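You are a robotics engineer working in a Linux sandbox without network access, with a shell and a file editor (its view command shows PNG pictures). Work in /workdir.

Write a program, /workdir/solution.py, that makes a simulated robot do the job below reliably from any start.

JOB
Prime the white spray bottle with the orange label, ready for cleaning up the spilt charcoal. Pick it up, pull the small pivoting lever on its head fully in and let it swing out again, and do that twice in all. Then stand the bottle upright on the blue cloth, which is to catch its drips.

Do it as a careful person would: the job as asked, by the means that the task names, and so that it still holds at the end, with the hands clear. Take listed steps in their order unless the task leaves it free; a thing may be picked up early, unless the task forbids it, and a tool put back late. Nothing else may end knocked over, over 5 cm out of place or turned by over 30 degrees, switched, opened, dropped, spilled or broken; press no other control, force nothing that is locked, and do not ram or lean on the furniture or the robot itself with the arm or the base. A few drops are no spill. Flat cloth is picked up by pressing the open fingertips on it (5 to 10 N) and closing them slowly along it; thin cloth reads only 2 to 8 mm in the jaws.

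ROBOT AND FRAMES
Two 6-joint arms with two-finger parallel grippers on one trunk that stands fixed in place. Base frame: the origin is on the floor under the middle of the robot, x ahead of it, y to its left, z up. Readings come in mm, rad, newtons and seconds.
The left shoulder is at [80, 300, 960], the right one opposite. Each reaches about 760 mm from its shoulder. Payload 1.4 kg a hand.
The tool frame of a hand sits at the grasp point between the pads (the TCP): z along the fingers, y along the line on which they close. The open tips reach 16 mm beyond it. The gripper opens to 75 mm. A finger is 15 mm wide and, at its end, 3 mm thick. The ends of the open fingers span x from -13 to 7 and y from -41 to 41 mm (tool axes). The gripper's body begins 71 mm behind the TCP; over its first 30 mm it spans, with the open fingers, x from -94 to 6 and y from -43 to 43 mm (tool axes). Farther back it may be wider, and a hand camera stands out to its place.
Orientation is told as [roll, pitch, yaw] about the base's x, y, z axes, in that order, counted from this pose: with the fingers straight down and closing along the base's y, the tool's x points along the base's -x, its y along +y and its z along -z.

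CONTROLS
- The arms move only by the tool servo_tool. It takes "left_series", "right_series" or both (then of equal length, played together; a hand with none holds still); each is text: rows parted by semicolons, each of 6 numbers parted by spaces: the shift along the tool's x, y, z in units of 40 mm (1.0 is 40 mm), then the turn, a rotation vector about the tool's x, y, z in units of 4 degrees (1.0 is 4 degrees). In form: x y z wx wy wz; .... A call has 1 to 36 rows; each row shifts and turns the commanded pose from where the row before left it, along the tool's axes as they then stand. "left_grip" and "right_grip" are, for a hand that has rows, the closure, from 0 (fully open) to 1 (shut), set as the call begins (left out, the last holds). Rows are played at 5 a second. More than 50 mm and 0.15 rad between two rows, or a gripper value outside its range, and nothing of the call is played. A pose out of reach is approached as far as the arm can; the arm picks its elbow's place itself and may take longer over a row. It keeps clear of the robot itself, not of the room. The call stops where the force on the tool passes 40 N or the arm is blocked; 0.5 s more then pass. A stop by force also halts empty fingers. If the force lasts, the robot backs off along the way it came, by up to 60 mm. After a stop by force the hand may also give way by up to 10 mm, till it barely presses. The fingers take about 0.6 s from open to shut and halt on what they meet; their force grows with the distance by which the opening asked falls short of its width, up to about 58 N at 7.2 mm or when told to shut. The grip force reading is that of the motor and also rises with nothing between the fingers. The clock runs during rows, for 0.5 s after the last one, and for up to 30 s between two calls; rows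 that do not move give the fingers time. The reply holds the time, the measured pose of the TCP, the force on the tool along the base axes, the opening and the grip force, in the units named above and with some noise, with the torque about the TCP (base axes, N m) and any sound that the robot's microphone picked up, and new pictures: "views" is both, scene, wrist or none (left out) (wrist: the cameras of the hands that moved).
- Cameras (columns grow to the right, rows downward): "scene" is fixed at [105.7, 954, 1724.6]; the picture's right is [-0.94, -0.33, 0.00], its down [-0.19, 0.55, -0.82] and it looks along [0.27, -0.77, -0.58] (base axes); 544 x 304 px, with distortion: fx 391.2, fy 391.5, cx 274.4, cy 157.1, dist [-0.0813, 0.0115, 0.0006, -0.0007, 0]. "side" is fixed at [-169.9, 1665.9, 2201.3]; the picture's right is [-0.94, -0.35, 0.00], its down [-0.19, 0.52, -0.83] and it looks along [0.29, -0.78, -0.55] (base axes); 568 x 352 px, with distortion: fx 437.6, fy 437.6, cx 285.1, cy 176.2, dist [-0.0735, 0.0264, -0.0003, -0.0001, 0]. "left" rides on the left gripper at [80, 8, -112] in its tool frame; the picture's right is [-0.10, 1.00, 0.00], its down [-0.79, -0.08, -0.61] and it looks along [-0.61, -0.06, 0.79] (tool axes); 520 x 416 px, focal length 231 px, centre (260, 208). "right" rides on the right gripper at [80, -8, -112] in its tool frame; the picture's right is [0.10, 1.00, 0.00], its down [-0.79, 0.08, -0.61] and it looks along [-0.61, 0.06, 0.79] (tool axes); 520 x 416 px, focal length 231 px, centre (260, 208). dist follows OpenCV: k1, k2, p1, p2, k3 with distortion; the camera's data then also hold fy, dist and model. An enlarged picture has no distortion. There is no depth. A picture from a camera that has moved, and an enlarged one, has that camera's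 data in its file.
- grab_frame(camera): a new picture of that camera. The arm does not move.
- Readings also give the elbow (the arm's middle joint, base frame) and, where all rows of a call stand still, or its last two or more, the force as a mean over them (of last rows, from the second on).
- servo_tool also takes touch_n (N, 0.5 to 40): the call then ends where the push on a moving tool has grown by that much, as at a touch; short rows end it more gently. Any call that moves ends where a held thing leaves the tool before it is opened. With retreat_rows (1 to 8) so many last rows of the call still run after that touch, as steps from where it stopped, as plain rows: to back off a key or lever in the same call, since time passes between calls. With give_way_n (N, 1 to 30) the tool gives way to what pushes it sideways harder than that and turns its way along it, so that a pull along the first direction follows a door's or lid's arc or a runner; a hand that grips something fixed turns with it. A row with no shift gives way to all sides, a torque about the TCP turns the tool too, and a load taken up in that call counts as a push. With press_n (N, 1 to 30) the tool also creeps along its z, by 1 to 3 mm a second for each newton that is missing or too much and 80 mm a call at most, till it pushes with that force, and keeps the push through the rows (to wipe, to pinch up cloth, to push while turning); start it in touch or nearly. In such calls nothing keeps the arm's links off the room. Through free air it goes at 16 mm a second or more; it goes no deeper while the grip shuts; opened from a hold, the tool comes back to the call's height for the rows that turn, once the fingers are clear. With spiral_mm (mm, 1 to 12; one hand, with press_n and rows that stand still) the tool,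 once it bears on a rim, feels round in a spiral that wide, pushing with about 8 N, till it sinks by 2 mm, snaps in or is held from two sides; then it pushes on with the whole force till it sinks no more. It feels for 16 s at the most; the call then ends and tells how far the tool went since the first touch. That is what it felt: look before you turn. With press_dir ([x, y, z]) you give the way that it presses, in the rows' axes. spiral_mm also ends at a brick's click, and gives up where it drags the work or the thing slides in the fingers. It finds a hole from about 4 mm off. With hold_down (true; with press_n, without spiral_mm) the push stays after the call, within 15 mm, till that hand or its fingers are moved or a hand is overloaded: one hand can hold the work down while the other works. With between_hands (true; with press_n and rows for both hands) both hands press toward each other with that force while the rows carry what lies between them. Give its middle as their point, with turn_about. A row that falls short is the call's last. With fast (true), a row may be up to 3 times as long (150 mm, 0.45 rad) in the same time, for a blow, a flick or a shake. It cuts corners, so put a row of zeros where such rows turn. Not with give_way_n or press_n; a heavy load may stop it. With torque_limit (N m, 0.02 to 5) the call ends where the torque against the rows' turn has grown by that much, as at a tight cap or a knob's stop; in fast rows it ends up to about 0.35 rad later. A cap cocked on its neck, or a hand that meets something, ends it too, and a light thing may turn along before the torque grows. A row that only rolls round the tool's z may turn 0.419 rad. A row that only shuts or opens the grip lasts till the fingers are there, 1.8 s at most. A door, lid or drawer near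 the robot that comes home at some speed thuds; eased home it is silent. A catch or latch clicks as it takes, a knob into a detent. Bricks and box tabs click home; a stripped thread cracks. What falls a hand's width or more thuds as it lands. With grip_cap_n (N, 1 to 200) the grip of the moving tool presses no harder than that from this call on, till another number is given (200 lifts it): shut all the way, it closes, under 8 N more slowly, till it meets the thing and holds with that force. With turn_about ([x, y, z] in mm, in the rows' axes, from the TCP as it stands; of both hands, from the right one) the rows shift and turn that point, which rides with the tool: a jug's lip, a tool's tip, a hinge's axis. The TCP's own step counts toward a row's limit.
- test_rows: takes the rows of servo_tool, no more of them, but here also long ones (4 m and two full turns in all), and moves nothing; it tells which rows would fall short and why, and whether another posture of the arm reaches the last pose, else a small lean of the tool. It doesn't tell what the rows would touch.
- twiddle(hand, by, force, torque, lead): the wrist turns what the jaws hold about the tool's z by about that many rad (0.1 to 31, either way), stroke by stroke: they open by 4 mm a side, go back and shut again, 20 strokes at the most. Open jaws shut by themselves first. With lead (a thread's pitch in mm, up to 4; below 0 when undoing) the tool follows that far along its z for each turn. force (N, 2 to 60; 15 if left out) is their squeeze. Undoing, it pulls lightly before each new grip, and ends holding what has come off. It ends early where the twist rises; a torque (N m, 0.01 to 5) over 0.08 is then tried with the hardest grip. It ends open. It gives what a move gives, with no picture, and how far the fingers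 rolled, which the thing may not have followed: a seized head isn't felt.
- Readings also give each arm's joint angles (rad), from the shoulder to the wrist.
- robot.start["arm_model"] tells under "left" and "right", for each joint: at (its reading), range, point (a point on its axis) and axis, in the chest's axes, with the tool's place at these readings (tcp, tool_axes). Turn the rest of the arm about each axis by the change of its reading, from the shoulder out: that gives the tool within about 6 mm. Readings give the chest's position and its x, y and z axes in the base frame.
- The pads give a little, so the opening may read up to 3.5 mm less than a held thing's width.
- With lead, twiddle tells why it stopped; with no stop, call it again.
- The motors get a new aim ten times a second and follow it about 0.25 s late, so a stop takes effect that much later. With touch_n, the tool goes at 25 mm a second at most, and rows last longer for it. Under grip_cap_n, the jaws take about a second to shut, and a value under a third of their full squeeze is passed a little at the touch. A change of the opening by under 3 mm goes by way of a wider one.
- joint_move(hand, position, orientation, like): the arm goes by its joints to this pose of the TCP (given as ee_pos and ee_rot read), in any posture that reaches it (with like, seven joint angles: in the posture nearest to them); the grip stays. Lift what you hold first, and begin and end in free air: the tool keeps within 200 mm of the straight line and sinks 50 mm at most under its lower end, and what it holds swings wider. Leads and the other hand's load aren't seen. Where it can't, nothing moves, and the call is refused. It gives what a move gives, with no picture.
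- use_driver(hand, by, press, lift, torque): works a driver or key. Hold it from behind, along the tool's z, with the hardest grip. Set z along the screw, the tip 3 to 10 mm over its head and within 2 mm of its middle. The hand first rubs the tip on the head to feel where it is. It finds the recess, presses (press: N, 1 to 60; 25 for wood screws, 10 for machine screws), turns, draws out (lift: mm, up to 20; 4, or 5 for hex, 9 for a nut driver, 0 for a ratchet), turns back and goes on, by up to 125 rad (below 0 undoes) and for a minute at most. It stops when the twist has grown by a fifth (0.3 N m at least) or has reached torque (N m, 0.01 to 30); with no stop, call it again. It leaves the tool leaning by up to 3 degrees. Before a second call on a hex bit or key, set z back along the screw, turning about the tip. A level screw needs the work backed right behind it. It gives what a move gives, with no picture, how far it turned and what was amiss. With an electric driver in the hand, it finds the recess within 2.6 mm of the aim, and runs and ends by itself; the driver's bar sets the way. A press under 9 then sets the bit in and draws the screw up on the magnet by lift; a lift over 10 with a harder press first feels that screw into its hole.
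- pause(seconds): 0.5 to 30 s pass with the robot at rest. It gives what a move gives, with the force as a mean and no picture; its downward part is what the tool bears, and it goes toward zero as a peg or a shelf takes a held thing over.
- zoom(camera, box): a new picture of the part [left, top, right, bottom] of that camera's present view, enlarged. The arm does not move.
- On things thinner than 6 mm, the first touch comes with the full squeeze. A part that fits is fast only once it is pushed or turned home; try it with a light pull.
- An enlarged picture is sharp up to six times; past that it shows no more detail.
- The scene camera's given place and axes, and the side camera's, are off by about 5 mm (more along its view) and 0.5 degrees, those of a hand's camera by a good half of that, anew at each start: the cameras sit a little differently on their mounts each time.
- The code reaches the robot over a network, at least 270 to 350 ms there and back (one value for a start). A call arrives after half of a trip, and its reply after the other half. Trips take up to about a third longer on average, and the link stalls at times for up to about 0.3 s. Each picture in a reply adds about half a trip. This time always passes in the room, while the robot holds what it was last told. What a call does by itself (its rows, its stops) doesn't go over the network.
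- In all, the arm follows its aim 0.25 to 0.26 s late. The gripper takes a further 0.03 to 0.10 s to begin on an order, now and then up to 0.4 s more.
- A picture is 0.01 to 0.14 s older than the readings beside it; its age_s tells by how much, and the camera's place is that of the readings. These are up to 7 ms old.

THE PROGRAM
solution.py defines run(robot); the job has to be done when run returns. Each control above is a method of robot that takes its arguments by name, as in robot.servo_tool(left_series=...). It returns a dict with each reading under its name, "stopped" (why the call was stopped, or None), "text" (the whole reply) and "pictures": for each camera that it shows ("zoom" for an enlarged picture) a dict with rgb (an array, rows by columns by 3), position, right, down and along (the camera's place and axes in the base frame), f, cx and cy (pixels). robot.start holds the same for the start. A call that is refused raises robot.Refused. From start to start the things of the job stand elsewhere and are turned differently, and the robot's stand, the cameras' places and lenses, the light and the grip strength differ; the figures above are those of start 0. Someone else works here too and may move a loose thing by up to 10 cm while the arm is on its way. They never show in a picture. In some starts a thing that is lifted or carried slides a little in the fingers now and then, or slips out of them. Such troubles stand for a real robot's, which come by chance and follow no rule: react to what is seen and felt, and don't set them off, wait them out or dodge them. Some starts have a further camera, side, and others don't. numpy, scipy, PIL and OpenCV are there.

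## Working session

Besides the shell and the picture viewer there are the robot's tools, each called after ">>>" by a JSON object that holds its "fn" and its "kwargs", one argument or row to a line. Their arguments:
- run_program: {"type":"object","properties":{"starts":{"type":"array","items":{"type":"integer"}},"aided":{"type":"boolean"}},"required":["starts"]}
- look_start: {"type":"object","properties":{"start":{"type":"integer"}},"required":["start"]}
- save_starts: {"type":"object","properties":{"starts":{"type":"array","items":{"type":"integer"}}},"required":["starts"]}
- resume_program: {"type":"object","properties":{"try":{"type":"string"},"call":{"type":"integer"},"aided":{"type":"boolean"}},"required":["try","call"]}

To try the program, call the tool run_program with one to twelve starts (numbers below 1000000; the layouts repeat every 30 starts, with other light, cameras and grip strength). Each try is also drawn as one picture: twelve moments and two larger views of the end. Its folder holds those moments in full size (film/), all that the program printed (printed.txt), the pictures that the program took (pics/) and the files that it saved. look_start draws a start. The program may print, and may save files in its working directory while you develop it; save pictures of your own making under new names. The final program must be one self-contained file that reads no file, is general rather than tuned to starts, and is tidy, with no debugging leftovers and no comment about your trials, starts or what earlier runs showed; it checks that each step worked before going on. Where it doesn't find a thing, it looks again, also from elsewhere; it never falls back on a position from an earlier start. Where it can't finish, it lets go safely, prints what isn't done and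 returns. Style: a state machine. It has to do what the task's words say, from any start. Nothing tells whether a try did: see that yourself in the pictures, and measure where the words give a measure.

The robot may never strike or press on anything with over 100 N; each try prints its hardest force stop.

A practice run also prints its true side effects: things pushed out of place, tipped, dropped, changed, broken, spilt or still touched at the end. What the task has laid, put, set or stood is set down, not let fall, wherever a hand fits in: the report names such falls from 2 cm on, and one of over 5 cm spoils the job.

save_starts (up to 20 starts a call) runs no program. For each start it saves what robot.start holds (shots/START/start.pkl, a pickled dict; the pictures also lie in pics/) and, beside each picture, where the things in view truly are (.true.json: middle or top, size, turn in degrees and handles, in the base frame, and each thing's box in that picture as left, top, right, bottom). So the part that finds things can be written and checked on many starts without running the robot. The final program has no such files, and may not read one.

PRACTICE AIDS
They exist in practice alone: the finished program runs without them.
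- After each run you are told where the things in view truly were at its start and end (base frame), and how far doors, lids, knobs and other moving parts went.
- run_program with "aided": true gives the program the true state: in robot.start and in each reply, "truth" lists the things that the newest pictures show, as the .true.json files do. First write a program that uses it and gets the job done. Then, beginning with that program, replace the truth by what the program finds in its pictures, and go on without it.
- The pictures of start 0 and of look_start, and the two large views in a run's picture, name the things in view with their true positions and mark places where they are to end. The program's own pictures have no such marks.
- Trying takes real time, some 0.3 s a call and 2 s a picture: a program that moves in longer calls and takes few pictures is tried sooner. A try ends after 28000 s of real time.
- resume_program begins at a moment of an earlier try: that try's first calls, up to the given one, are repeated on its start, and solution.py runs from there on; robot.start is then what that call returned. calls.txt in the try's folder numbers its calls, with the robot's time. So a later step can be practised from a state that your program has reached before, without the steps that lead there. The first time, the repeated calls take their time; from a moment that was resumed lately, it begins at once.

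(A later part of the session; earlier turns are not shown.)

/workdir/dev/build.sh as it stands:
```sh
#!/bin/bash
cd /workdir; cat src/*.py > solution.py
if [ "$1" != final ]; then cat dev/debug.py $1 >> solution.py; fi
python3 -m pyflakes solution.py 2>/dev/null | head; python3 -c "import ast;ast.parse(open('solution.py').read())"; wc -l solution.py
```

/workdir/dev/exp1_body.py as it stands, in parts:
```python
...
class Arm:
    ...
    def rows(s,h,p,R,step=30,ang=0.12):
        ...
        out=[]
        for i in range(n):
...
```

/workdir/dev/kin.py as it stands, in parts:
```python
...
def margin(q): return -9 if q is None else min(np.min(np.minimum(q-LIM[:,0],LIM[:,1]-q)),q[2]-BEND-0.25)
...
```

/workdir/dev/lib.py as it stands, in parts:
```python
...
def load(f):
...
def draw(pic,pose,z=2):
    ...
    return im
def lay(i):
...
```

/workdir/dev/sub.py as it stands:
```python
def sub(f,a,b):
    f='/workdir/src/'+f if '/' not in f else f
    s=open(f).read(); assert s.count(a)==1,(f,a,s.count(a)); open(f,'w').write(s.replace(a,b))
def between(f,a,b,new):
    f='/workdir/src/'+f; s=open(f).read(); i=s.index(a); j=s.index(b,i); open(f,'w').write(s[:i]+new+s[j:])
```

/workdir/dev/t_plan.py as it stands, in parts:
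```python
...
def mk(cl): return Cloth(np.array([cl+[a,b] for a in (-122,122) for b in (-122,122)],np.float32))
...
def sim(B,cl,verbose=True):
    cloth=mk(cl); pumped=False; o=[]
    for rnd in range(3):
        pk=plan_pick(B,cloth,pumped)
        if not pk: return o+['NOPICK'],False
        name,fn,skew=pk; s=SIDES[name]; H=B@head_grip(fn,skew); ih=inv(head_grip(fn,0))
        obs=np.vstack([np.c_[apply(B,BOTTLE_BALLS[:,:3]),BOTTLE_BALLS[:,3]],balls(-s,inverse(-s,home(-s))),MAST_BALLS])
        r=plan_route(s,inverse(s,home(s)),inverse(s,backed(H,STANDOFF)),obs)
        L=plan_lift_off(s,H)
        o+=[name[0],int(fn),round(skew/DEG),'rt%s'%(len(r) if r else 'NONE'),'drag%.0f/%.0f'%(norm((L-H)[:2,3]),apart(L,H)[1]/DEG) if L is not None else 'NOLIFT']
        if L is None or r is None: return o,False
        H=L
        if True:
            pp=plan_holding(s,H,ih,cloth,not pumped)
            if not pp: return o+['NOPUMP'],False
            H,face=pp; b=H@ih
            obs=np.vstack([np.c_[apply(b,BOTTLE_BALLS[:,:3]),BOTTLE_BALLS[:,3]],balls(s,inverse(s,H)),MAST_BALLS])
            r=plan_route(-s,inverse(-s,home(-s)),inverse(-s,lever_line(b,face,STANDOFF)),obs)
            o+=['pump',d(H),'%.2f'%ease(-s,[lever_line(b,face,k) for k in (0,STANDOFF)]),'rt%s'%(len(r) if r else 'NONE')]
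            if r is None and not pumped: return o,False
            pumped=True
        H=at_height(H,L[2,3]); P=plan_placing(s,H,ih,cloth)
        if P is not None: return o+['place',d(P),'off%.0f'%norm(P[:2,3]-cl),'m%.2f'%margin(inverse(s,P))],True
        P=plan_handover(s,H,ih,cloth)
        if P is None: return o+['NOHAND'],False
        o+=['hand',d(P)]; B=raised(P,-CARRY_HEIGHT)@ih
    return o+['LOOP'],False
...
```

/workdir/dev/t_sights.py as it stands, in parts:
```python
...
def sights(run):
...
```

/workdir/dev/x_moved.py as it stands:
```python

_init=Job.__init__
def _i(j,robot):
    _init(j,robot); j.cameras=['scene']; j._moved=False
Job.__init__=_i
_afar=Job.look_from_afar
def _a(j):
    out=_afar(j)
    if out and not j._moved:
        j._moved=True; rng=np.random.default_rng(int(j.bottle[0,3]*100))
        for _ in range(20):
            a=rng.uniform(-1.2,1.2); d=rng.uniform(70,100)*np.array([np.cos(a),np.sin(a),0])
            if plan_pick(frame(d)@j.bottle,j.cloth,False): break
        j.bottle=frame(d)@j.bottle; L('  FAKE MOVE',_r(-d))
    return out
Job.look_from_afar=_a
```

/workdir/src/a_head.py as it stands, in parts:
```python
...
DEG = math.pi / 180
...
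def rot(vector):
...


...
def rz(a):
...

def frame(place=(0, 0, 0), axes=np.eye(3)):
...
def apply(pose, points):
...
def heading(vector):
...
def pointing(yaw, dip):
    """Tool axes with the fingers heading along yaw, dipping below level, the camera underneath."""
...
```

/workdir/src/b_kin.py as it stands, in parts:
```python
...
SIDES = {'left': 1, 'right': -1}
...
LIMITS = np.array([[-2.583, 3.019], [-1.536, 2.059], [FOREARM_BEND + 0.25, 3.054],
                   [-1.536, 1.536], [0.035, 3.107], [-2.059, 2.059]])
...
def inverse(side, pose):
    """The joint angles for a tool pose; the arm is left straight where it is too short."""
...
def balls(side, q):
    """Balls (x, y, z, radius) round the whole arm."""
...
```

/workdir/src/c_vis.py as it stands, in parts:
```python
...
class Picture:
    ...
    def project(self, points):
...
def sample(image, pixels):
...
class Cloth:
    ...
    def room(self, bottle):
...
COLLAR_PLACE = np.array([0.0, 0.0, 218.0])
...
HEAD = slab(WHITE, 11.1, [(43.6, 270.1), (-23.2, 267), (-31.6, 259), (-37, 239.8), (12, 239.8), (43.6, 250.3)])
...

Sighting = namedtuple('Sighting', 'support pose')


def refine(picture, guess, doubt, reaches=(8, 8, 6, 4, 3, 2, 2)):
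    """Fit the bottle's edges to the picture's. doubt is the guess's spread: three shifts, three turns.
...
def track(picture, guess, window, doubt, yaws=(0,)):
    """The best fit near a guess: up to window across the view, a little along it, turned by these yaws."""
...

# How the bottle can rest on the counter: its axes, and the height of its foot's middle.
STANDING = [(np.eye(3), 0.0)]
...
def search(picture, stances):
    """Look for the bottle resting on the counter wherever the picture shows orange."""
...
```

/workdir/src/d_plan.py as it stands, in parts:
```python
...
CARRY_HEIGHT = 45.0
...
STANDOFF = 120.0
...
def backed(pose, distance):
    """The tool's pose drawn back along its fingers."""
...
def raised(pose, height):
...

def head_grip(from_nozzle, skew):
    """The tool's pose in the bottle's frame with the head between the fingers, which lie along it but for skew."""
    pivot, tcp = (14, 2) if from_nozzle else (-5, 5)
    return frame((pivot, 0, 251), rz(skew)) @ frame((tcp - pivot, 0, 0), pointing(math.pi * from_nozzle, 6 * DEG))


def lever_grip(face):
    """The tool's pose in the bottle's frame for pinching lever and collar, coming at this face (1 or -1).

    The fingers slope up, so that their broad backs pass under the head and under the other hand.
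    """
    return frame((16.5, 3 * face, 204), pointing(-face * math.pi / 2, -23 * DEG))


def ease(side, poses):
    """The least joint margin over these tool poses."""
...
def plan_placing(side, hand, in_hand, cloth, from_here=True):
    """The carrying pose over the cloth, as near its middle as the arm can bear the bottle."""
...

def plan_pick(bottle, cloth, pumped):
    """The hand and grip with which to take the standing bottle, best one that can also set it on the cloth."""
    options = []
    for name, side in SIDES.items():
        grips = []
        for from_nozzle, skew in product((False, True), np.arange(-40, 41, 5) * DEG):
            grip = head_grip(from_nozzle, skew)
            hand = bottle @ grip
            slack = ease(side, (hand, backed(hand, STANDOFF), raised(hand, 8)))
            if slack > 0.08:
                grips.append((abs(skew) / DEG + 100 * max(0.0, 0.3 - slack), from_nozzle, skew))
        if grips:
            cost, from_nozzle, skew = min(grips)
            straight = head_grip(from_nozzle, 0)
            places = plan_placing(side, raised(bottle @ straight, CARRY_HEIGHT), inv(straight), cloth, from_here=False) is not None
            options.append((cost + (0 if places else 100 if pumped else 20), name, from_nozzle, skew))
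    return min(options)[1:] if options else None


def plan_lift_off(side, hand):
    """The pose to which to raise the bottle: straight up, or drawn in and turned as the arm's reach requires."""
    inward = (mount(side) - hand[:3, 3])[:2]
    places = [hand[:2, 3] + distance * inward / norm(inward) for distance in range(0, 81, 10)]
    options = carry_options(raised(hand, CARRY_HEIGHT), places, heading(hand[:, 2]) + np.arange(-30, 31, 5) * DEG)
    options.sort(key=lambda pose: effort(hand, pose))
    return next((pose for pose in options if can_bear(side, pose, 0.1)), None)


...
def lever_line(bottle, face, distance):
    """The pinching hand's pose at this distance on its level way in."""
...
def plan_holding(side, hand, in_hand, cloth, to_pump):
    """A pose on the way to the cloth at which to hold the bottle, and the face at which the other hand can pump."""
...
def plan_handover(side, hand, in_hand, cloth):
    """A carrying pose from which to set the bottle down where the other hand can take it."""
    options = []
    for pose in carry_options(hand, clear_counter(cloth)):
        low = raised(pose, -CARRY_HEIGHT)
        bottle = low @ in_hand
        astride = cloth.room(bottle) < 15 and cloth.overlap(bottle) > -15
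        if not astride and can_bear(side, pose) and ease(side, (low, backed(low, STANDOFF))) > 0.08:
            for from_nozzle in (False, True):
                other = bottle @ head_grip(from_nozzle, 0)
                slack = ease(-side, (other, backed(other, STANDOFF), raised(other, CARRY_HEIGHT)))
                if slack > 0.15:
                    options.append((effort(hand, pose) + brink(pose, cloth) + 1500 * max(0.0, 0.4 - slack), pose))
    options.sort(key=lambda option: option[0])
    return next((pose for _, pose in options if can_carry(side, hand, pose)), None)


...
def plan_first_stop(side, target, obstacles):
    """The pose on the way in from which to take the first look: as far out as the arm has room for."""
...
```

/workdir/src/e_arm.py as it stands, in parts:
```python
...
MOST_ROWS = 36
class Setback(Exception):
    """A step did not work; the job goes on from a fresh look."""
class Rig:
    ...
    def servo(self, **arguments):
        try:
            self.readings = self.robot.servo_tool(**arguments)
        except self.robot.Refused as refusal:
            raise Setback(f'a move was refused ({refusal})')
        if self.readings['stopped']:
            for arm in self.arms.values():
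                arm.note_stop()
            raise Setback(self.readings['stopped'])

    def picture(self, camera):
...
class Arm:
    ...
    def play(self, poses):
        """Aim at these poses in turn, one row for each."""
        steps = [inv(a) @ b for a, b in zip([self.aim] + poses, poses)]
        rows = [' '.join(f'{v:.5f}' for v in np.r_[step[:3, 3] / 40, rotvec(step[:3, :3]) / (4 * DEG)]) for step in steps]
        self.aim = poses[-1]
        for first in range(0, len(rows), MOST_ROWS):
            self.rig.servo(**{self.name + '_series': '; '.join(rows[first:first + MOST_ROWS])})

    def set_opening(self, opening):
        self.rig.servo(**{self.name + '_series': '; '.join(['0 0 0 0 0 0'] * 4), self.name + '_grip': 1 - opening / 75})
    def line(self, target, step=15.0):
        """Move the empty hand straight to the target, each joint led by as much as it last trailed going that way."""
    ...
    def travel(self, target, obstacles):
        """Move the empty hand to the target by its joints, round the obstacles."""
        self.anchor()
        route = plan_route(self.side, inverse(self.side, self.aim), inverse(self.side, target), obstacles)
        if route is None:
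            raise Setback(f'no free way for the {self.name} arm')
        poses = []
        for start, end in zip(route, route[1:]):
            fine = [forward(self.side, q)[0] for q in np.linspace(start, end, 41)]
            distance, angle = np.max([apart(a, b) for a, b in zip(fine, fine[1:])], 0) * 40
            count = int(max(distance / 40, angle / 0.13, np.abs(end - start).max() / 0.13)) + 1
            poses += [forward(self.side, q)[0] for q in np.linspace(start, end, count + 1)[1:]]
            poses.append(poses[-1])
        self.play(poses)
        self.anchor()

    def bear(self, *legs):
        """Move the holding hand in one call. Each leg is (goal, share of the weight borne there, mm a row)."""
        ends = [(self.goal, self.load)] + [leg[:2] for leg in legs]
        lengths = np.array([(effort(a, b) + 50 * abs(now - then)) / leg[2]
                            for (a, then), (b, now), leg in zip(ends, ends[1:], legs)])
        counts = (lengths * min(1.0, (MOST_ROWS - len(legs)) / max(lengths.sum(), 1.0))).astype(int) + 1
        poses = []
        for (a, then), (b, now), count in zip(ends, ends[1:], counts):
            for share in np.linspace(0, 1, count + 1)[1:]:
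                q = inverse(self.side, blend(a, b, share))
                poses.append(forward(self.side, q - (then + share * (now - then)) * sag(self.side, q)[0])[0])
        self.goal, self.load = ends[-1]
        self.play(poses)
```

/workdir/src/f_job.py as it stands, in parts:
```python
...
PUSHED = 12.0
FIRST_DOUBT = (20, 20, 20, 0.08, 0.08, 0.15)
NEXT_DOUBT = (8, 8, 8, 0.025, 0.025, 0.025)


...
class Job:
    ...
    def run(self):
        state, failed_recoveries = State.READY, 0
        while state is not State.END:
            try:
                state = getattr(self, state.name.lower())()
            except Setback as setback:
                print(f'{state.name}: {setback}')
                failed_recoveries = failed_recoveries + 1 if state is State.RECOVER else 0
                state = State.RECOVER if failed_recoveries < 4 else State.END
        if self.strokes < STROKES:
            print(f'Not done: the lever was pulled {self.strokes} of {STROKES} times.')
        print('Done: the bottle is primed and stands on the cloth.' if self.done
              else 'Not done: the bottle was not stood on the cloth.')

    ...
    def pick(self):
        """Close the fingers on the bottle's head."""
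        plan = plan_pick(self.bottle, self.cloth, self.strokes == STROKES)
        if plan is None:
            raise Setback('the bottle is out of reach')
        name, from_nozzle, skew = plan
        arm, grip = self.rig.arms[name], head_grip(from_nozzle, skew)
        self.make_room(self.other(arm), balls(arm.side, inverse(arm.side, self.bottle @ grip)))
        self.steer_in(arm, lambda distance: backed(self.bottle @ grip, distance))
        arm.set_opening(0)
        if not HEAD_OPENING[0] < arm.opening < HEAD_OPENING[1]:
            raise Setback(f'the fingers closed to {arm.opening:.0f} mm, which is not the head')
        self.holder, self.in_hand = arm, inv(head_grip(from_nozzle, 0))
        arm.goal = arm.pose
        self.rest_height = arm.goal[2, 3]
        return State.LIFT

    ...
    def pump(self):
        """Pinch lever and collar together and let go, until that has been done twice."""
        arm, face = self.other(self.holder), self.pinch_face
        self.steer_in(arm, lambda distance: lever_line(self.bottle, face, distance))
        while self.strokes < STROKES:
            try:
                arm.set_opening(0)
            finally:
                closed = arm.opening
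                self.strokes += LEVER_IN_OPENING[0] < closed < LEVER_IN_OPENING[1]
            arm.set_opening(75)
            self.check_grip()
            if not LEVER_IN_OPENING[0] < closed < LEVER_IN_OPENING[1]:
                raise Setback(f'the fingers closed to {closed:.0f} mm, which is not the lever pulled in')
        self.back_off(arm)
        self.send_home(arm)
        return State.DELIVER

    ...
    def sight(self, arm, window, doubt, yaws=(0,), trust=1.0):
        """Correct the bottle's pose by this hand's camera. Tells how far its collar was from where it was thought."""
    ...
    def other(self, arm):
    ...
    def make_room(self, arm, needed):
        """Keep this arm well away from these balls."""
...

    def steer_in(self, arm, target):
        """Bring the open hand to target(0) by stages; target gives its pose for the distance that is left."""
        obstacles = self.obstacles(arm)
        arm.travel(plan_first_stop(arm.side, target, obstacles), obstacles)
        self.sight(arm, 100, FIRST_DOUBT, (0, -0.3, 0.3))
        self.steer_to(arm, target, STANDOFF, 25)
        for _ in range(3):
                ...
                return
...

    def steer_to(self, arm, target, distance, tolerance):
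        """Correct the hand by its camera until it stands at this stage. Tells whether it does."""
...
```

```bash
cd /workdir && cat dev/t_sights.py; cat > dev/t_lever.py <<'EOF'
exec(open('/workdir/dev/lib.py').read())
import pickle,re
def score(pic,pose,x0):
    blade=np.array([[(x0+dx,0,z) for dx in (-2,0,2,4)] for z in (206,210,214,218)],float)
    return sample(pic.orange,pic.project(apply(pose,blade))).max(1).mean()
out=[];ims=[]
for d in sorted(glob.glob('/workdir/runs/02[3-9]*')+glob.glob('/workdir/runs/03*')):
    if not os.path.exists(d+'/sights.pkl'): continue
    S=pickle.load(open(d+'/sights.pkl','rb')); L=open(d+'/log.txt').read().split('\n')
    files=sorted(f for f in glob.glob(d+'/pics/*.png') if re.search(r'_(left|right)\.png',f) and '/000_' not in f)
    if len(files)!=len(S): continue
    k=-1;state='';last=None
    for l in L:
        m=re.match(r'([A-Z]+) bottle',l)
        if m: state=m.group(1)
        if ' sight ' in l: k+=1; last=k
        if state=='PUMP' and 'rows 1.0' in l and last is not None:
            pic=load(files[last]); name=files[last].split('_')[-1][:-4]
            s=track(pic,S[last][2],25,NEXT_DOUBT); last=None
            out.append((score(pic,s.pose,42),score(pic,s.pose,57),d.split('/')[-1]))
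            c=pic.project(apply(s.pose,(20,0,220))).astype(int); ims.append((out[-1][0],draw(pic,s.pose,2)[max(0,2*c[1]-110):2*c[1]+110,2*c[0]-130:2*c[0]+130]))
out.sort(); print(len(out)); print([('%.2f %.2f'%o[:2],o[2]) for o in out[:6]]); print('max control %.2f'%max(o[1] for o in out))
ims.sort(key=lambda x:x[0]); cv2.imwrite('/workdir/dev/v.png',np.hstack([cv2.resize(i[1],(260,220)) for i in ims[:4]]))
EOF
python3 dev/t_lever.py
```

```text
exec(open('/workdir/dev/lib.py').read())
import pickle
def hand_pics(run):
    fs=sorted(glob.glob(f'/workdir/runs/{run}/pics/*_left.png')+glob.glob(f'/workdir/runs/{run}/pics/*_right.png'))
    return [f for f in fs if not os.path.basename(f).startswith('000')]
def sights(run):
    return list(zip(hand_pics(run),pickle.load(open(f'/workdir/runs/{run}/sights.pkl','rb'))))
if __name__=='__main__':
    run=sys.argv[1]; S=sights(run); ims=[]
    for k in map(int,sys.argv[2:]):
        f,(n,g,p,s)=S[k]; im=draw(load(f),p,1.5); cv2.putText(im,'%s #%d %.2f'%(os.path.basename(f),n,s),(5,20),0,0.6,(255,0,255),2); ims.append(im)
    while len(ims)%2: ims.append(ims[0]*0)
    cv2.imwrite('/workdir/dev/v.png',np.vstack([np.hstack(ims[i:i+2]) for i in range(0,len(ims),2)]))
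24
[('1.00 0.00', '024_start93'), ('1.00 0.00', '027_start77'), ('1.00 0.00', '029_start124'), ('1.00 0.00', '029_start126'), ('1.00 0.00', '029_start128'), ('1.00 0.00', '029_start132')]
max control 0.38
```

View /workdir/dev/v.png

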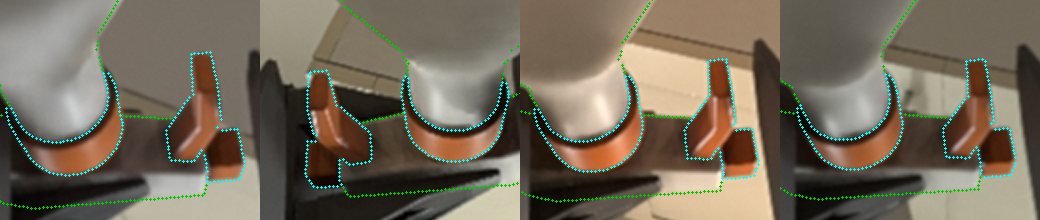

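```bash
cd /workdir && python3 - <<'EOF'
import sys; sys.path.insert(0,'dev')
from sub import sub
sub('c_vis.py',"""# How the bottle can rest on the counter""","""def shows_lever_out(picture, bottle):
    \"\"\"Whether the picture is orange where the lever's tip hangs at rest.\"\"\"
    tip = np.array([[(x, 0, z) for x in (39, 41, 43, 45)] for z in (204, 208, 212)], float)
    pose = track(picture, bottle, 25, NEXT_DOUBT).pose
    return sample(picture.orange, picture.project(apply(pose, tip))).max(1).mean() > 0.5


# How the bottle can rest on the counter""")
sub('c_vis.py',"""Sighting = namedtuple('Sighting', 'support pose')
""","""Sighting = namedtuple('Sighting', 'support pose')
FIRST_DOUBT = (20, 20, 20, 0.08, 0.08, 0.15)
NEXT_DOUBT = (8, 8, 8, 0.025, 0.025, 0.025)
""")
sub('f_job.py',"""FIRST_DOUBT = (20, 20, 20, 0.08, 0.08, 0.15)
NEXT_DOUBT = (8, 8, 8, 0.025, 0.025, 0.025)
""","")
sub('f_job.py',"""                raise Setback(f'the fingers closed to {closed:.0f} mm, which is not the lever pulled in')
""","""                raise Setback(f'the fingers closed to {closed:.0f} mm, which is not the lever pulled in')
            if not any(shows_lever_out(self.rig.picture(arm.name), self.bottle) for _ in range(3)):
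                raise Setback('the lever was not seen to swing out again')
""")
sub('f_job.py',"            except Setback as setback:","            except (Setback, self.rig.robot.Refused) as setback:")
sub('e_arm.py',"""        try:
            self.readings = self.robot.servo_tool(**arguments)
        except self.robot.Refused as refusal:
            raise Setback(f'a move was refused ({refusal})')
""","""        self.readings = self.robot.servo_tool(**arguments)
""")
sub('e_arm.py',"""        self.aim = poses[-1]
        for first in range(0, len(rows), MOST_ROWS):
            self.rig.servo(**{self.name + '_series': '; '.join(rows[first:first + MOST_ROWS])})
""","""        for first in range(0, len(rows), MOST_ROWS):
            self.rig.servo(**{self.name + '_series': '; '.join(rows[first:first + MOST_ROWS])})
            self.aim = poses[:first + MOST_ROWS][-1]
""")
sub('e_arm.py',"""        self.goal, self.load = ends[-1]
        self.play(poses)
""","""        self.play(poses)
        self.goal, self.load = ends[-1]
""")
EOF
sed -i 's/^def score(pic,pose,x0):/def score(pic,pose,x0):\n    if x0==42: return float(shows_lever_out(pic,pose))/' dev/t_lever.py; python3 dev/t_lever.py; sed -n '/def pump/,/return State.DELIVER/p' src/f_job.py
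```

```text
24
[('1.00 0.00', '024_start93'), ('1.00 0.00', '027_start77'), ('1.00 0.00', '029_start124'), ('1.00 0.00', '029_start126'), ('1.00 0.00', '029_start128'), ('1.00 0.00', '029_start132')]
max control 0.38
    def pump(self):
        """Pinch lever and collar together and let go, until that has been done twice."""
        arm, face = self.other(self.holder), self.pinch_face
        self.steer_in(arm, lambda distance: lever_line(self.bottle, face, distance))
        while self.strokes < STROKES:
            try:
                arm.set_opening(0)
            finally:
                closed = arm.opening
                self.strokes += LEVER_IN_OPENING[0] < closed < LEVER_IN_OPENING[1]
            arm.set_opening(75)
            self.check_grip()
            if not LEVER_IN_OPENING[0] < closed < LEVER_IN_OPENING[1]:
                raise Setback(f'the fingers closed to {closed:.0f} mm, which is not the lever pulled in')
            if not any(shows_lever_out(self.rig.picture(arm.name), self.bottle) for _ in range(3)):
                raise Setback('the lever was not seen to swing out again')
        self.back_off(arm)
        self.send_home(arm)
        return State.DELIVER
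```

```bash
cd /workdir && dev/build.sh dev/x_moved.py
```

```text
1241 solution.py
```

>>> {"fn": "run_program", "kwargs": {
  "starts": [171],
  "aided": true
}}

```text
start 171: the program ran to its end; ended at 88 s after 54 calls; force stops 0; side effects: none; picture: runs/031_start171/film.png
truly, at the start (base frame, mm): spray bottle middle [707.0, -132.0, 1045.0], turned -151.0 degrees; spray bottle trigger middle [739.0, -114.0, 1135.0], turned to -0.0 degrees (shut 0.0, open 20.0); face cloth middle [522.0, 128.0, 913.0], its own corners [[391.0, 249.0, 913.0], [399.0, 6.0, 914.0], [645.0, 13.0, 913.0], [637.0, 255.0, 914.0]], 100% lying open; pill box's Monday lid middle [372.0, 496.0, 784.0], turned to -0.0 degrees (shut 0.0, open 125.0); pill box's Tuesday lid middle [398.0, 495.0, 784.0], turned to -0.0 degrees (shut 0.0, open 125.0); pill box's Wednesday lid middle [424.0, 493.0, 784.0], turned to -0.0 degrees (shut 0.0, open 125.0); pill box's Thursday lid middle [450.0, 491.0, 784.0], turned to -0.0 degrees (shut 0.0, open 125.0); pill box's Friday lid middle [476.0, 489.0, 784.0], turned to -0.0 degrees (shut 0.0, open 125.0); pill box middle [450.0, 492.0, 771.0], turned -4.0 degrees; pill box's Saturday lid middle [502.0, 487.0, 784.0], turned to -0.0 degrees (shut 0.0, open 125.0); pill box's Sunday lid middle [528.0, 486.0, 784.0], turned to -0.0 degrees (shut 0.0, open 125.0); kitchen scale tare button middle [400.0, 631.0, 779.0], slid to -0.0 (shut 0.0, open 2.0); top sink unit drawer middle [576.0, 52.0, 779.0], slid to 0.0 (shut 0.0, open 475.0)
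truly, at the end (base frame, mm): spray bottle middle [519.0, 138.0, 1048.0], turned -108.0 degrees; spray bottle trigger middle [531.0, 173.0, 1139.0], turned to -0.0 degrees (shut 0.0, open 20.0); face cloth middle [522.0, 128.0, 913.0], its own corners [[391.0, 249.0, 913.0], [399.0, 6.0, 914.0], [645.0, 13.0, 913.0], [637.0, 255.0, 914.0]], 100% lying open
truly, parts that move: spray bottle trigger turns from 0 (shut) to 20 (open) degrees: -0 at the start, -0 to 20 on the way, -0 at the end; pill box's Monday lid turns from 0 (shut) to 125 (open) degrees: -0 at the start, -0 to -0 on the way, -0 at the end; pill box's Tuesday lid turns from 0 (shut) to 125 (open) degrees: -0 at the start, -0 to -0 on the way, -0 at the end; pill box's Wednesday lid turns from 0 (shut) to 125 (open) degrees: -0 at the start, -0 to -0 on the way, -0 at the end; pill box's Thursday lid turns from 0 (shut) to 125 (open) degrees: -0 at the start, -0 to -0 on the way, -0 at the end; pill box's Friday lid turns from 0 (shut) to 125 (open) degrees: -0 at the start, -0 to -0 on the way, -0 at the end; pill box's Saturday lid turns from 0 (shut) to 125 (open) degrees: -0 at the start, -0 to -0 on the way, -0 at the end; pill box's Sunday lid turns from 0 (shut) to 125 (open) degrees: -0 at the start, -0 to -0 on the way, -0 at the end
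PICK: the bottle is out of reach
Done: the bottle is primed and stands on the cloth.
```

```bash
cd /workdir && cat > dev/t_reach.py <<'EOF'
exec(open('/workdir/dev/t_plan.py').read().split("if __name__")[0])
from multiprocessing import Pool
def one(i):
    B,cl=lay(i); cloth=mk(cl); o=[]
    # margin of the plan to a camera error
    for a in range(0,360,45):
        u=np.array([np.cos(a*DEG),np.sin(a*DEG),0]); m=99
        for r in (10,20,30,40):
            if plan_pick(frame(r*u)@B,cloth,False) is None: m=r; break
        o.append(m)
    name,fn,skew=plan_pick(B,cloth,False); s=SIDES[name]; p=[]
    for a in range(0,360,45):
        u=np.array([np.cos(a*DEG),np.sin(a*DEG),0]); m=99
        for r in (10,20,30,40):
            H=frame(r*u+[0,0,r/3])@B@head_grip(fn,skew)
            if min(margin(inverse(s,backed(H,k))) for k in (0,35,65,120))<-0.03 or plan_lift_off(s,H) is None: m=r; break
        p.append(m)
    return i,B[:2,3].round(),round(heading(B[:,0])/DEG),name,round(skew/DEG),'plan',min(o),'arm',min(p)
for r in Pool(2).map(one,range(30)):
    if min(r[-1],r[-3])<99: print(*r)
EOF
python3 dev/t_reach.py; python3 - <<'EOF'
import glob,re,numpy as np
E=[];A=[]
for f in glob.glob('/workdir/runs/0[23]*/log.txt'):
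    t=open(f).read()
    if 'FAKE' in t: continue
    tr=re.search(r'TRUE \[(\S+), (\S+), \S+\] (\S+)',t); af=re.search(r'afar True \[(\S+) (\S+)',t); li=re.search(r'LIFT bottle \[(\S+) (\S+) (\S+)',t)
    if tr and af and li:
        y=np.radians(float(tr.group(3))+180); p=np.array([float(tr.group(1)),float(tr.group(2))])-2.5*np.array([np.cos(y),np.sin(y)])
        E.append(np.array([float(x) for x in af.groups()])-p); A.append(np.array([float(x) for x in li.groups()])-[*p,910])
E=np.array(E);A=np.array(A);print(len(E),E.std(0),np.abs(E).max(0),A.mean(0),A.std(0),np.abs(A).max(0))
EOF
```

```text
1 [ 672. -137.] 40 right 0 plan 99 arm 30
3 [ 647. -123.] 74 right -20 plan 99 arm 30
6 [ 409. -226.] -24 left 0 plan 99 arm 20
12 [ 529. -174.] -38 left 0 plan 99 arm 20
13 [ 473. -217.] 131 left 0 plan 99 arm 30
21 [ 705. -133.] 29 right -5 plan 20 arm 20
22 [ 458. -146.] 85 left 0 plan 99 arm 20
23 [ 454. -173.] -92 left 5 plan 99 arm 30
24 [648. -94.] -7 right 0 plan 99 arm 40
28 [507. -61.] -85 left 0 plan 99 arm 40
25 [32.68081588 60.50577993] [164.08488889 307.60696902] [2.88416176 3.6510591  1.4       ] [10.04684656 13.17367377  7.66811581] [25.08724874 34.21788936 17.        ]
```

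```bash
cd /workdir && cat > dev/t_reach2.py <<'EOF'
exec(open('/workdir/dev/t_plan.py').read().split("if __name__")[0])
from multiprocessing import Pool
def one(i):
    B,cl=lay(i); cloth=mk(cl); name,fn,skew=plan_pick(B,cloth,False); s=SIDES[name]; p=[]
    for a in range(0,360,45):
        u=np.array([np.cos(a*DEG),np.sin(a*DEG),0])
        for r in (10,20,30,40):
            B2=frame(r*u+[0,0,r/3])@B; H=B2@head_grip(fn,skew)
            m=min(margin(inverse(s,backed(H,k))) for k in (0,35,65,120)); lo=plan_lift_off(s,H)
            if m<-0.03 or lo is None:
                q=inverse(s,H); j=np.argmin(np.minimum(q-LIMITS[:,0],LIMITS[:,1]-q)); re=plan_pick(B2,cloth,False)
                p.append('%d/%d m%.2f j%d %s ->%s'%(a,r,m,j,'' if lo is not None else 'NOLIFT',re and (re[0][0],int(re[1]),round(re[2]/DEG)))); break
    return i,name[0],int(fn),round(skew/DEG),'ease %.2f'%ease(s,[B@head_grip(fn,skew)]),' | '.join(p)
for r in Pool(2).map(one,[1,3,6,12,13,21,22,23,24,28]): print(*r)
EOF
python3 dev/t_reach2.py; python3 - <<'EOF'
import glob,re,numpy as np
E=[];A=[]
for f in glob.glob('/workdir/runs/0[123]*/log.txt'):
    t=open(f).read()
    if 'FAKE' in t or 'hands' in t or int(f.split('/')[-2][:3])<15: continue
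    tr=re.search(r'TRUE \[(\S+), (\S+), \S+\] (\S+)',t); af=re.search(r'afar True \[(\S+) (\S+)',t); li=re.search(r'LIFT bottle \[(\S+) (\S+) (\S+)',t)
    if tr and af and li:
        y=np.radians(float(tr.group(3))+180); p=np.array([float(tr.group(1)),float(tr.group(2))])-2.5*np.array([np.cos(y),np.sin(y)])
        E.append(np.array([float(x) for x in af.groups()])-p)
        m=re.search(r'\[(\S+) (\S+) (\S+) yaw[^\n]*\n(?:    TRUE[^\n]*\n)?LIFT',t)
        A.append(np.array([float(x) for x in m.groups()])-[*p,1161])
E=np.array(E);A=np.array(A);print(len(E),E.std(0),np.abs(E).max(0),'arm',A.mean(0),A.std(0),np.abs(A).max(0))
EOF
```

```text
1 r 0 0 ease 0.44 0/30 m-0.25 j2  ->('r', 0, -15) | 45/40 m-0.25 j2  ->None | 315/40 m-0.11 j2  ->('r', 0, -15)
3 r 0 -20 ease 0.39 0/30 m-0.25 j2  ->('r', 0, -40) | 45/30 m-0.11 j2  ->('r', 0, -35) | 315/40 m-0.25 j2  ->('r', 0, -40)
6 l 0 0 ease 0.33 0/40 m-0.25 j2  ->('r', 0, 5) | 225/40 m-0.18 j2  ->('r', 0, 15) | 270/20 m-0.07 j2  ->('r', 0, 10) | 315/20 m-0.08 j2  ->('r', 0, 5)
12 l 0 0 ease 0.27 0/20 m-0.07 j2  ->('r', 0, 10) | 270/20 m-0.12 j2  ->('r', 0, 10) | 315/20 m-0.25 j2  ->('r', 0, 10)
13 l 1 0 ease 0.43 0/40 m-0.15 j2  ->('r', 1, 25) | 270/40 m-0.25 j2  ->('r', 1, 25) | 315/30 m-0.25 j2  ->('r', 1, 25)
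21 r 0 -5 ease 0.27 0/20 m-0.25 j2  ->None | 45/20 m-0.25 j2  ->None | 90/40 m-0.07 j2  ->None | 315/30 m-0.25 j2  ->None
22 l 1 0 ease 0.35 0/30 m-0.25 j2  ->('l', 1, 15) | 270/40 m-0.25 j2  ->('l', 1, 15) | 315/20 m-0.04 j2  ->('l', 1, 10)
23 l 0 5 ease 0.39 0/30 m-0.14 j2  ->('l', 0, 20) | 270/40 m-0.25 j2  ->('l', 0, 25) | 315/30 m-0.25 j2  ->('l', 0, 25)
24 r 0 0 ease 0.51 0/40 m-0.19 j2  ->('r', 0, 15) | 45/40 m-0.25 j2  ->('r', 0, 20)
28 l 0 0 ease 0.51 0/40 m-0.06 j2  ->('l', 0, 10) | 315/40 m-0.07 j2  ->('l', 0, 10)
24 [6.39864516 5.5985508 ] [16.48630474 10.11322605] arm [4.3828722  1.81956285 1.875     ] [8.09596183 4.32126022 8.2376802 ] [17.97002688 12.49048675 16.        ]
```

```bash
cd /workdir && cp -r src keep/src_before_regrip && python3 - <<'EOF'
import sys; sys.path.insert(0,'dev')
from sub import sub,between
between('d_plan.py','def head_grip(','def lever_grip(','''class Grip(namedtuple('Grip', 'from_nozzle skew dip', defaults=(0.0, 6 * DEG))):
    """The head between the fingers, which lie along it but for skew. Closing them turns the bottle into line."""

    @property
    def pose(self):
        """The tool's pose in the bottle's frame."""
        pivot, tcp = (14, 2) if self.from_nozzle else (-5, 5)
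        return frame((pivot, 0, 251), rz(self.skew)) @ frame((tcp - pivot, 0, 0), pointing(math.pi * self.from_nozzle, self.dip))

    @property
    def in_hand(self):
        """The bottle's pose in the tool's frame once the fingers are shut."""
        return inv(self._replace(skew=0.0).pose)


# The plain grips with what each costs. Fingers that slope up reach farther, but leave the other hand less room.
GRIPS = {Grip(False): 0, Grip(True): 0, Grip(False, dip=-4 * DEG): 30}


''')
between('d_plan.py','def plan_pick(','def plan_lift_off(','''def plan_grips(side, bottle):
    """The grips (cost, grip) that this arm can take on the standing bottle, best one with little skew and reach to spare."""
    options = []
    for (plain, cost), skew in product(GRIPS.items(), range(-40, 41, 5)):
        grip = plain._replace(skew=skew * DEG)
        hand = bottle @ grip.pose
        slack = ease(side, (hand, backed(hand, STANDOFF), raised(hand, 8)))
        if slack > 0.08:
            stretch = max(0.0, LIMITS[2, 0] + 0.45 - inverse(side, hand)[2])
            options.append((cost + abs(skew) + 100 * max(0.0, 0.3 - slack) + 200 * stretch, grip))
    return sorted(options)


def plan_pick(bottle, cloth, pumped):
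    """The hand and grip with which to take the standing bottle, best one that can also set it on the cloth."""
    options = []
    for name, side in SIDES.items():
        for cost, grip in plan_grips(side, bottle)[:1]:
            hand = raised(bottle @ inv(grip.in_hand), CARRY_HEIGHT)
            places = plan_placing(side, hand, grip.in_hand, cloth, from_here=False) is not None
            options.append((cost + (0 if places else 150 if pumped else 20), name, grip))
    return min(options)[1:] if options else None


''')
sub('d_plan.py',"other = bottle @ head_grip(from_nozzle, 0)","other = bottle @ Grip(from_nozzle).pose")
between('f_job.py','        name, from_nozzle, skew = plan\n','        arm.set_opening(0)\n        if not HEAD','''        arm, grip = self.rig.arms[plan[0]], plan[1]
        self.make_room(self.other(arm), balls(arm.side, inverse(arm.side, self.bottle @ grip.pose)))
        self.draw_near(arm, lambda distance: backed(self.bottle @ grip.pose, distance))
        grips = [other for _, other in plan_grips(arm.side, self.bottle) if other.from_nozzle == grip.from_nozzle]
        grip = grips[0] if grips else grip
        self.steer_in(arm, lambda distance: backed(self.bottle @ grip.pose, distance))
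''')
sub('f_job.py',"arm, inv(head_grip(from_nozzle, 0))","arm, grip.in_hand")
sub('f_job.py',"""        self.steer_in(arm, lambda distance: lever_line(self.bottle, face, distance))
""","""        self.draw_near(arm, lambda distance: lever_line(self.bottle, face, distance))
        self.steer_in(arm, lambda distance: lever_line(self.bottle, face, distance))
""")
between('f_job.py','    def steer_in(','        self.steer_to(arm, target, STANDOFF, 25)','''    def draw_near(self, arm, target):
        """Go to the start of the hand's way in, which target gives by the distance left, and see where the bottle is."""
        obstacles = self.obstacles(arm)
        arm.travel(plan_first_stop(arm.side, target, obstacles), obstacles)
        self.sight(arm, 100, FIRST_DOUBT, (0, -0.3, 0.3))

    def steer_in(self, arm, target):
        """Bring the open hand along its way in by stages."""
''')
s=open('dev/t_plan.py').read()
s=s.replace("name,fn,skew=pk; s=SIDES[name]; H=B@head_grip(fn,skew); ih=inv(head_grip(fn,0))","name,g=pk; fn,skew=g[:2]; s=SIDES[name]; H=B@g.pose; ih=g.in_hand").replace("round(skew/DEG),'rt","round(skew/DEG),round(g.dip/DEG),'el%.2f'%(inverse(s,H)[2]-LIMITS[2,0]),'rt")
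open('dev/t_plan.py','w').write(s)
open('dev/t_reach.py','w').write('''exec(open('/workdir/dev/t_plan.py').read().split("if __name__")[0])
from multiprocessing import Pool
def one(i):
    B,cl=lay(i); cloth=mk(cl); name,g=plan_pick(B,cloth,False); s=SIDES[name]; o=[];p=[]
    for a in range(0,360,45):
        u=np.array([np.cos(a*DEG),np.sin(a*DEG),0]); m=n=99
        for r in (50,40,30,20,10):
            if plan_pick(frame(r*u)@B,cloth,False) is None: m=r
            B2=frame(r*u+[0,0,r/3])@B; gs=[k for _,k in plan_grips(s,B2) if k.from_nozzle==g.from_nozzle]; H=frame(5*u)@B2@(gs[0] if gs else g).pose
            if min(margin(inverse(s,backed(H,k))) for k in (0,35,65,120))<-0.03 or plan_lift_off(s,H) is None: n=r
        o.append(m);p.append(n)
    return i,B[:2,3].round(),round(heading(B[:,0])/DEG),name,g,'plan',min(o),'arm',min(p)
for r in Pool(2).map(one,range(30)):
    if min(r[-1],r[-3])<99: print(*r)
''')
EOF
python3 dev/t_plan.py | cut -c1-125; python3 dev/t_reach.py;  python3 dev/t_plan2.py bottle 30
```

```text
0 [572  78] r 0 0 6 el1.08 rt2 drag0/0 pump (555,-42,70) 0.47 rt2 place (572,78,50) off0 m0.25 0.3s
1 [522 178] r 0 0 6 el0.44 rt2 drag10/0 pump (545,-42,70) 0.47 rt2 place (510,166,50) off17 m0.18 0.3s
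2 [672 128] r 0 0 6 el1.33 rt2 drag0/0 pump (595,-112,60) 0.54 rt2 hand (575,-52,-20) l 0 0 6 el0.66 rt2 drag0/0 pump (615,12
3 [522  78] r 0 -25 6 el0.49 rt2 drag10/0 pump (545,-42,70) 0.47 rt2 place (522,78,70) off0 m0.40 0.3s
4 [622 178] r 0 0 6 el0.85 rt2 drag0/0 pump (565,-62,70) 0.47 rt2 hand (565,-62,-20) l 0 0 6 el0.67 rt2 drag0/0 pump (585,58,
5 [672 128] r 0 0 6 el1.36 rt2 drag0/0 pump (595,-112,60) 0.54 rt2 hand (575,-52,-20) l 0 0 6 el0.66 rt2 drag0/0 pump (615,12
6 [522 128] l 0 -10 6 el0.49 rt2 drag0/0 pump (525,128,-60) 0.50 rt2 place (522,128,-60) off0 m0.58 0.3s
7 [572 128] r 0 0 6 el0.85 rt2 drag0/0 pump (555,-52,70) 0.47 rt2 place (560,116,40) off17 m0.15 0.3s
8 [572 178] r 1 0 6 el1.49 rt2 drag0/0 pump (515,18,80) 0.34 rt2 place (536,142,50) off51 m0.13 0.3s
9 [522 128] r 0 0 6 el0.60 rt2 drag0/0 pump (545,-32,70) 0.47 rt2 place (522,128,60) off0 m0.29 0.3s
10 [572 128] r 1 0 6 el1.18 rt2 drag0/0 pump (555,-52,70) 0.45 rt2 place (560,116,40) off17 m0.15 0.3s
11 [572  78] r 1 0 6 el1.21 rt2 drag0/0 pump (555,-42,70) 0.46 rt2 place (572,78,50) off0 m0.25 0.3s
12 [572 178] r 0 15 6 el1.15 rt2 drag0/0 pump (555,-42,70) 0.47 rt2 place (536,142,50) off51 m0.13 0.3s
13 [572  78] l 1 0 6 el0.43 rt2 drag10/0 pump (555,38,-70) 0.46 rt2 place (572,78,-70) off0 m0.38 0.2s
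14 [522 128] r 1 0 6 el0.73 rt2 drag0/0 pump (545,-52,70) 0.44 rt2 place (522,128,60) off0 m0.29 0.3s
15 [572  78] r 1 0 6 el1.21 rt2 drag0/0 pump (555,-62,70) 0.45 rt2 place (572,78,50) off0 m0.25 0.3s
16 [572 128] l 1 0 6 el0.70 rt2 drag0/0 pump (575,128,-60) 0.53 rt2 place (572,128,-60) off0 m0.57 0.3s
17 [572 128] r 1 0 6 el1.37 rt2 drag0/0 pump (535,-52,70) 0.43 rt2 place (560,116,40) off17 m0.15 0.3s
18 [522 178] l 0 0 6 el0.67 rt2 drag0/0 pump (525,158,-60) 0.50 rt2 place (522,178,-60) off0 m0.46 0.4s
19 [572 178] r 1 5 6 el0.84 rt2 drag0/0 pump (555,-42,70) 0.46 rt2 place (536,142,50) off51 m0.13 0.2s
20 [622 178] r 1 0 6 el1.44 rt2 drag0/0 pump (565,-62,70) 0.46 rt2 hand (565,-62,-20) l 1 0 6 el0.67 rt2 drag0/0 pump (585,58
21 [522 128] r 0 0 -4 el0.57 rt2 drag0/0 pump (545,28,80) 0.42 rt2 place (522,128,80) off0 m0.35 0.3s
22 [572 178] l 1 5 6 el0.47 rt2 drag10/0 pump (515,-2,-80) 0.32 rt2 place (572,178,-60) off0 m0.46 0.3s
23 [572 128] l 0 10 6 el0.49 rt2 drag10/0 pump (515,-12,-80) 0.37 rt2 place (572,128,-70) off0 m0.37 0.3s
24 [522 178] r 0 0 6 el0.51 rt2 drag0/0 pump (545,-42,70) 0.47 rt2 place (510,166,50) off17 m0.18 0.3s
25 [572  78] r 0 0 6 el0.70 rt2 drag0/0 pump (555,-42,70) 0.47 rt2 place (572,78,50) off0 m0.25 0.3s
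26 [522 128] r 0 0 6 el1.43 rt2 drag0/0 pump (505,-52,70) 0.43 rt2 place (522,128,60) off0 m0.29 0.3s
27 [572  78] r 1 -40 6 el1.28 rt2 drag0/0 pump (555,-42,70) 0.46 rt2 place (572,78,50) off0 m0.25 0.3s
28 [572 178] l 0 0 6 el0.55 rt2 drag0/0 pump (515,18,-80) 0.33 rt2 place (572,178,-60) off0 m0.46 0.3s
29 [572 128] r 0 0 6 el0.91 rt2 drag0/0 pump (555,-52,70) 0.47 rt2 place (560,116,40) off17 m0.15 0.3s
13 [ 473. -217.] 131 left Grip(from_nozzle=True, skew=0.0, dip=0.10471975511965978) plan 99 arm 30
16 [560. -79.] 146 left Grip(from_nozzle=True, skew=0.0, dip=0.10471975511965978) plan 99 arm 50
21 [ 705. -133.] 29 right Grip(from_nozzle=False, skew=0.0, dip=-0.06981317007977318) plan 50 arm 40
89 of 90
51 [ 753. -152.] 14 [522. 128.] NOPICK
```

```bash
cd /workdir && cat > dev/t_reach3.py <<'EOF'
exec(open('/workdir/dev/t_plan.py').read().split("if __name__")[0])
from multiprocessing import Pool
from collections import Counter
def one(i):
    B,cl=lay(i); cloth=mk(cl); rng=np.random.default_rng(i); out=Counter()
    for k in range(40):
        e=rng.normal(0,1,2)*8; Bc=frame(np.r_[e,0])@B@frame(axes=rz(rng.normal()*2*DEG))
        pk=plan_pick(Bc,cloth,False)
        if pk is None: out['nopick']+=1; continue
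        name,g=pk; s=SIDES[name]
        c=apply(B,COLLAR_PLACE); B2=frame(c+rng.normal(0,1,3)*[14,14,12]+[4,0,2],rot(rng.normal(0,1,3)*3.5*DEG))@frame(-c)@B
        gs=[k for _,k in plan_grips(s,B2) if k.from_nozzle==g.from_nozzle]; g2=gs[0] if gs else g
        B2=frame(rng.normal(0,4,3))@B2; H=B2@g2.pose
        if min(margin(inverse(s,backed(H,k))) for k in (0,35,65,120))<-0.03: out['reach%d'%bool(gs)]+=1; continue
        up=plan_lift_off(s,H)
        if up is None: out['lift%d'%bool(gs)]+=1; continue
        if k<12 and plan_holding(s,up,g2.in_hand,cloth,True) is None: out['hold']+=1
    return i,dict(out)
for r in Pool(2).map(one,range(30)):
    if r[1]: print(*r)
EOF
time python3 dev/t_reach3.py
```

```text
12 {'reach0': 1}
13 {'reach0': 9}
18 {'hold': 1}
21 {'reach0': 1}
24 {'hold': 1}
real	1m9.558s
user	2m12.464s
sys	0m0.091s
```

```bash
cd /workdir && ls && ls src dev keep && wc -l src/*.py && cat dev/build.sh
```

```text
dev
keep
pics
runs
shots
solution.py
src
start0
dev:
S.pkl
ba.py
build.sh
calib0.py
cover.py
debug.py
exp1_body.py
exp2_body.py
exp3_body.py
exp4_body.py
exp5_body.py
exp6_body.py
fing.py
fing2.py
kin.py
kin_lib.py
lib.py
m0.png
m12.png
m24.png
mont.py
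rect.py
rect2.py
sub.py
summ.py
summ2.py
t_blk.py
t_col.py
t_find.py
t_find2.py
t_fric.py
t_lever.py
t_moved.py
t_moved2.py
t_place.py
t_plan.py
t_plan2.py
t_reach.py
t_reach2.py
t_reach3.py
t_sag.py
t_sights.py
t_track.py
t_worst.py
v.png
views.pkl
vis.py
x_blind.py
x_blk2.py
x_block.py
x_moved.py
x_one.py
x_stop.py

keep:
023_start93
src_before_regrip

src:
a_head.py
b_kin.py
c_vis.py
d_plan.py
e_arm.py
f_job.py
   83 src/a_head.py
   78 src/b_kin.py
  363 src/c_vis.py
  231 src/d_plan.py
  136 src/e_arm.py
  304 src/f_job.py
 1195 total
#!/bin/bash
cd /workdir; cat src/*.py > solution.py
if [ "$1" != final ]; then cat dev/debug.py $1 >> solution.py; fi
python3 -m pyflakes solution.py 2>/dev/null | head; python3 -c "import ast;ast.parse(open('solution.py').read())"; wc -l solution.py
```

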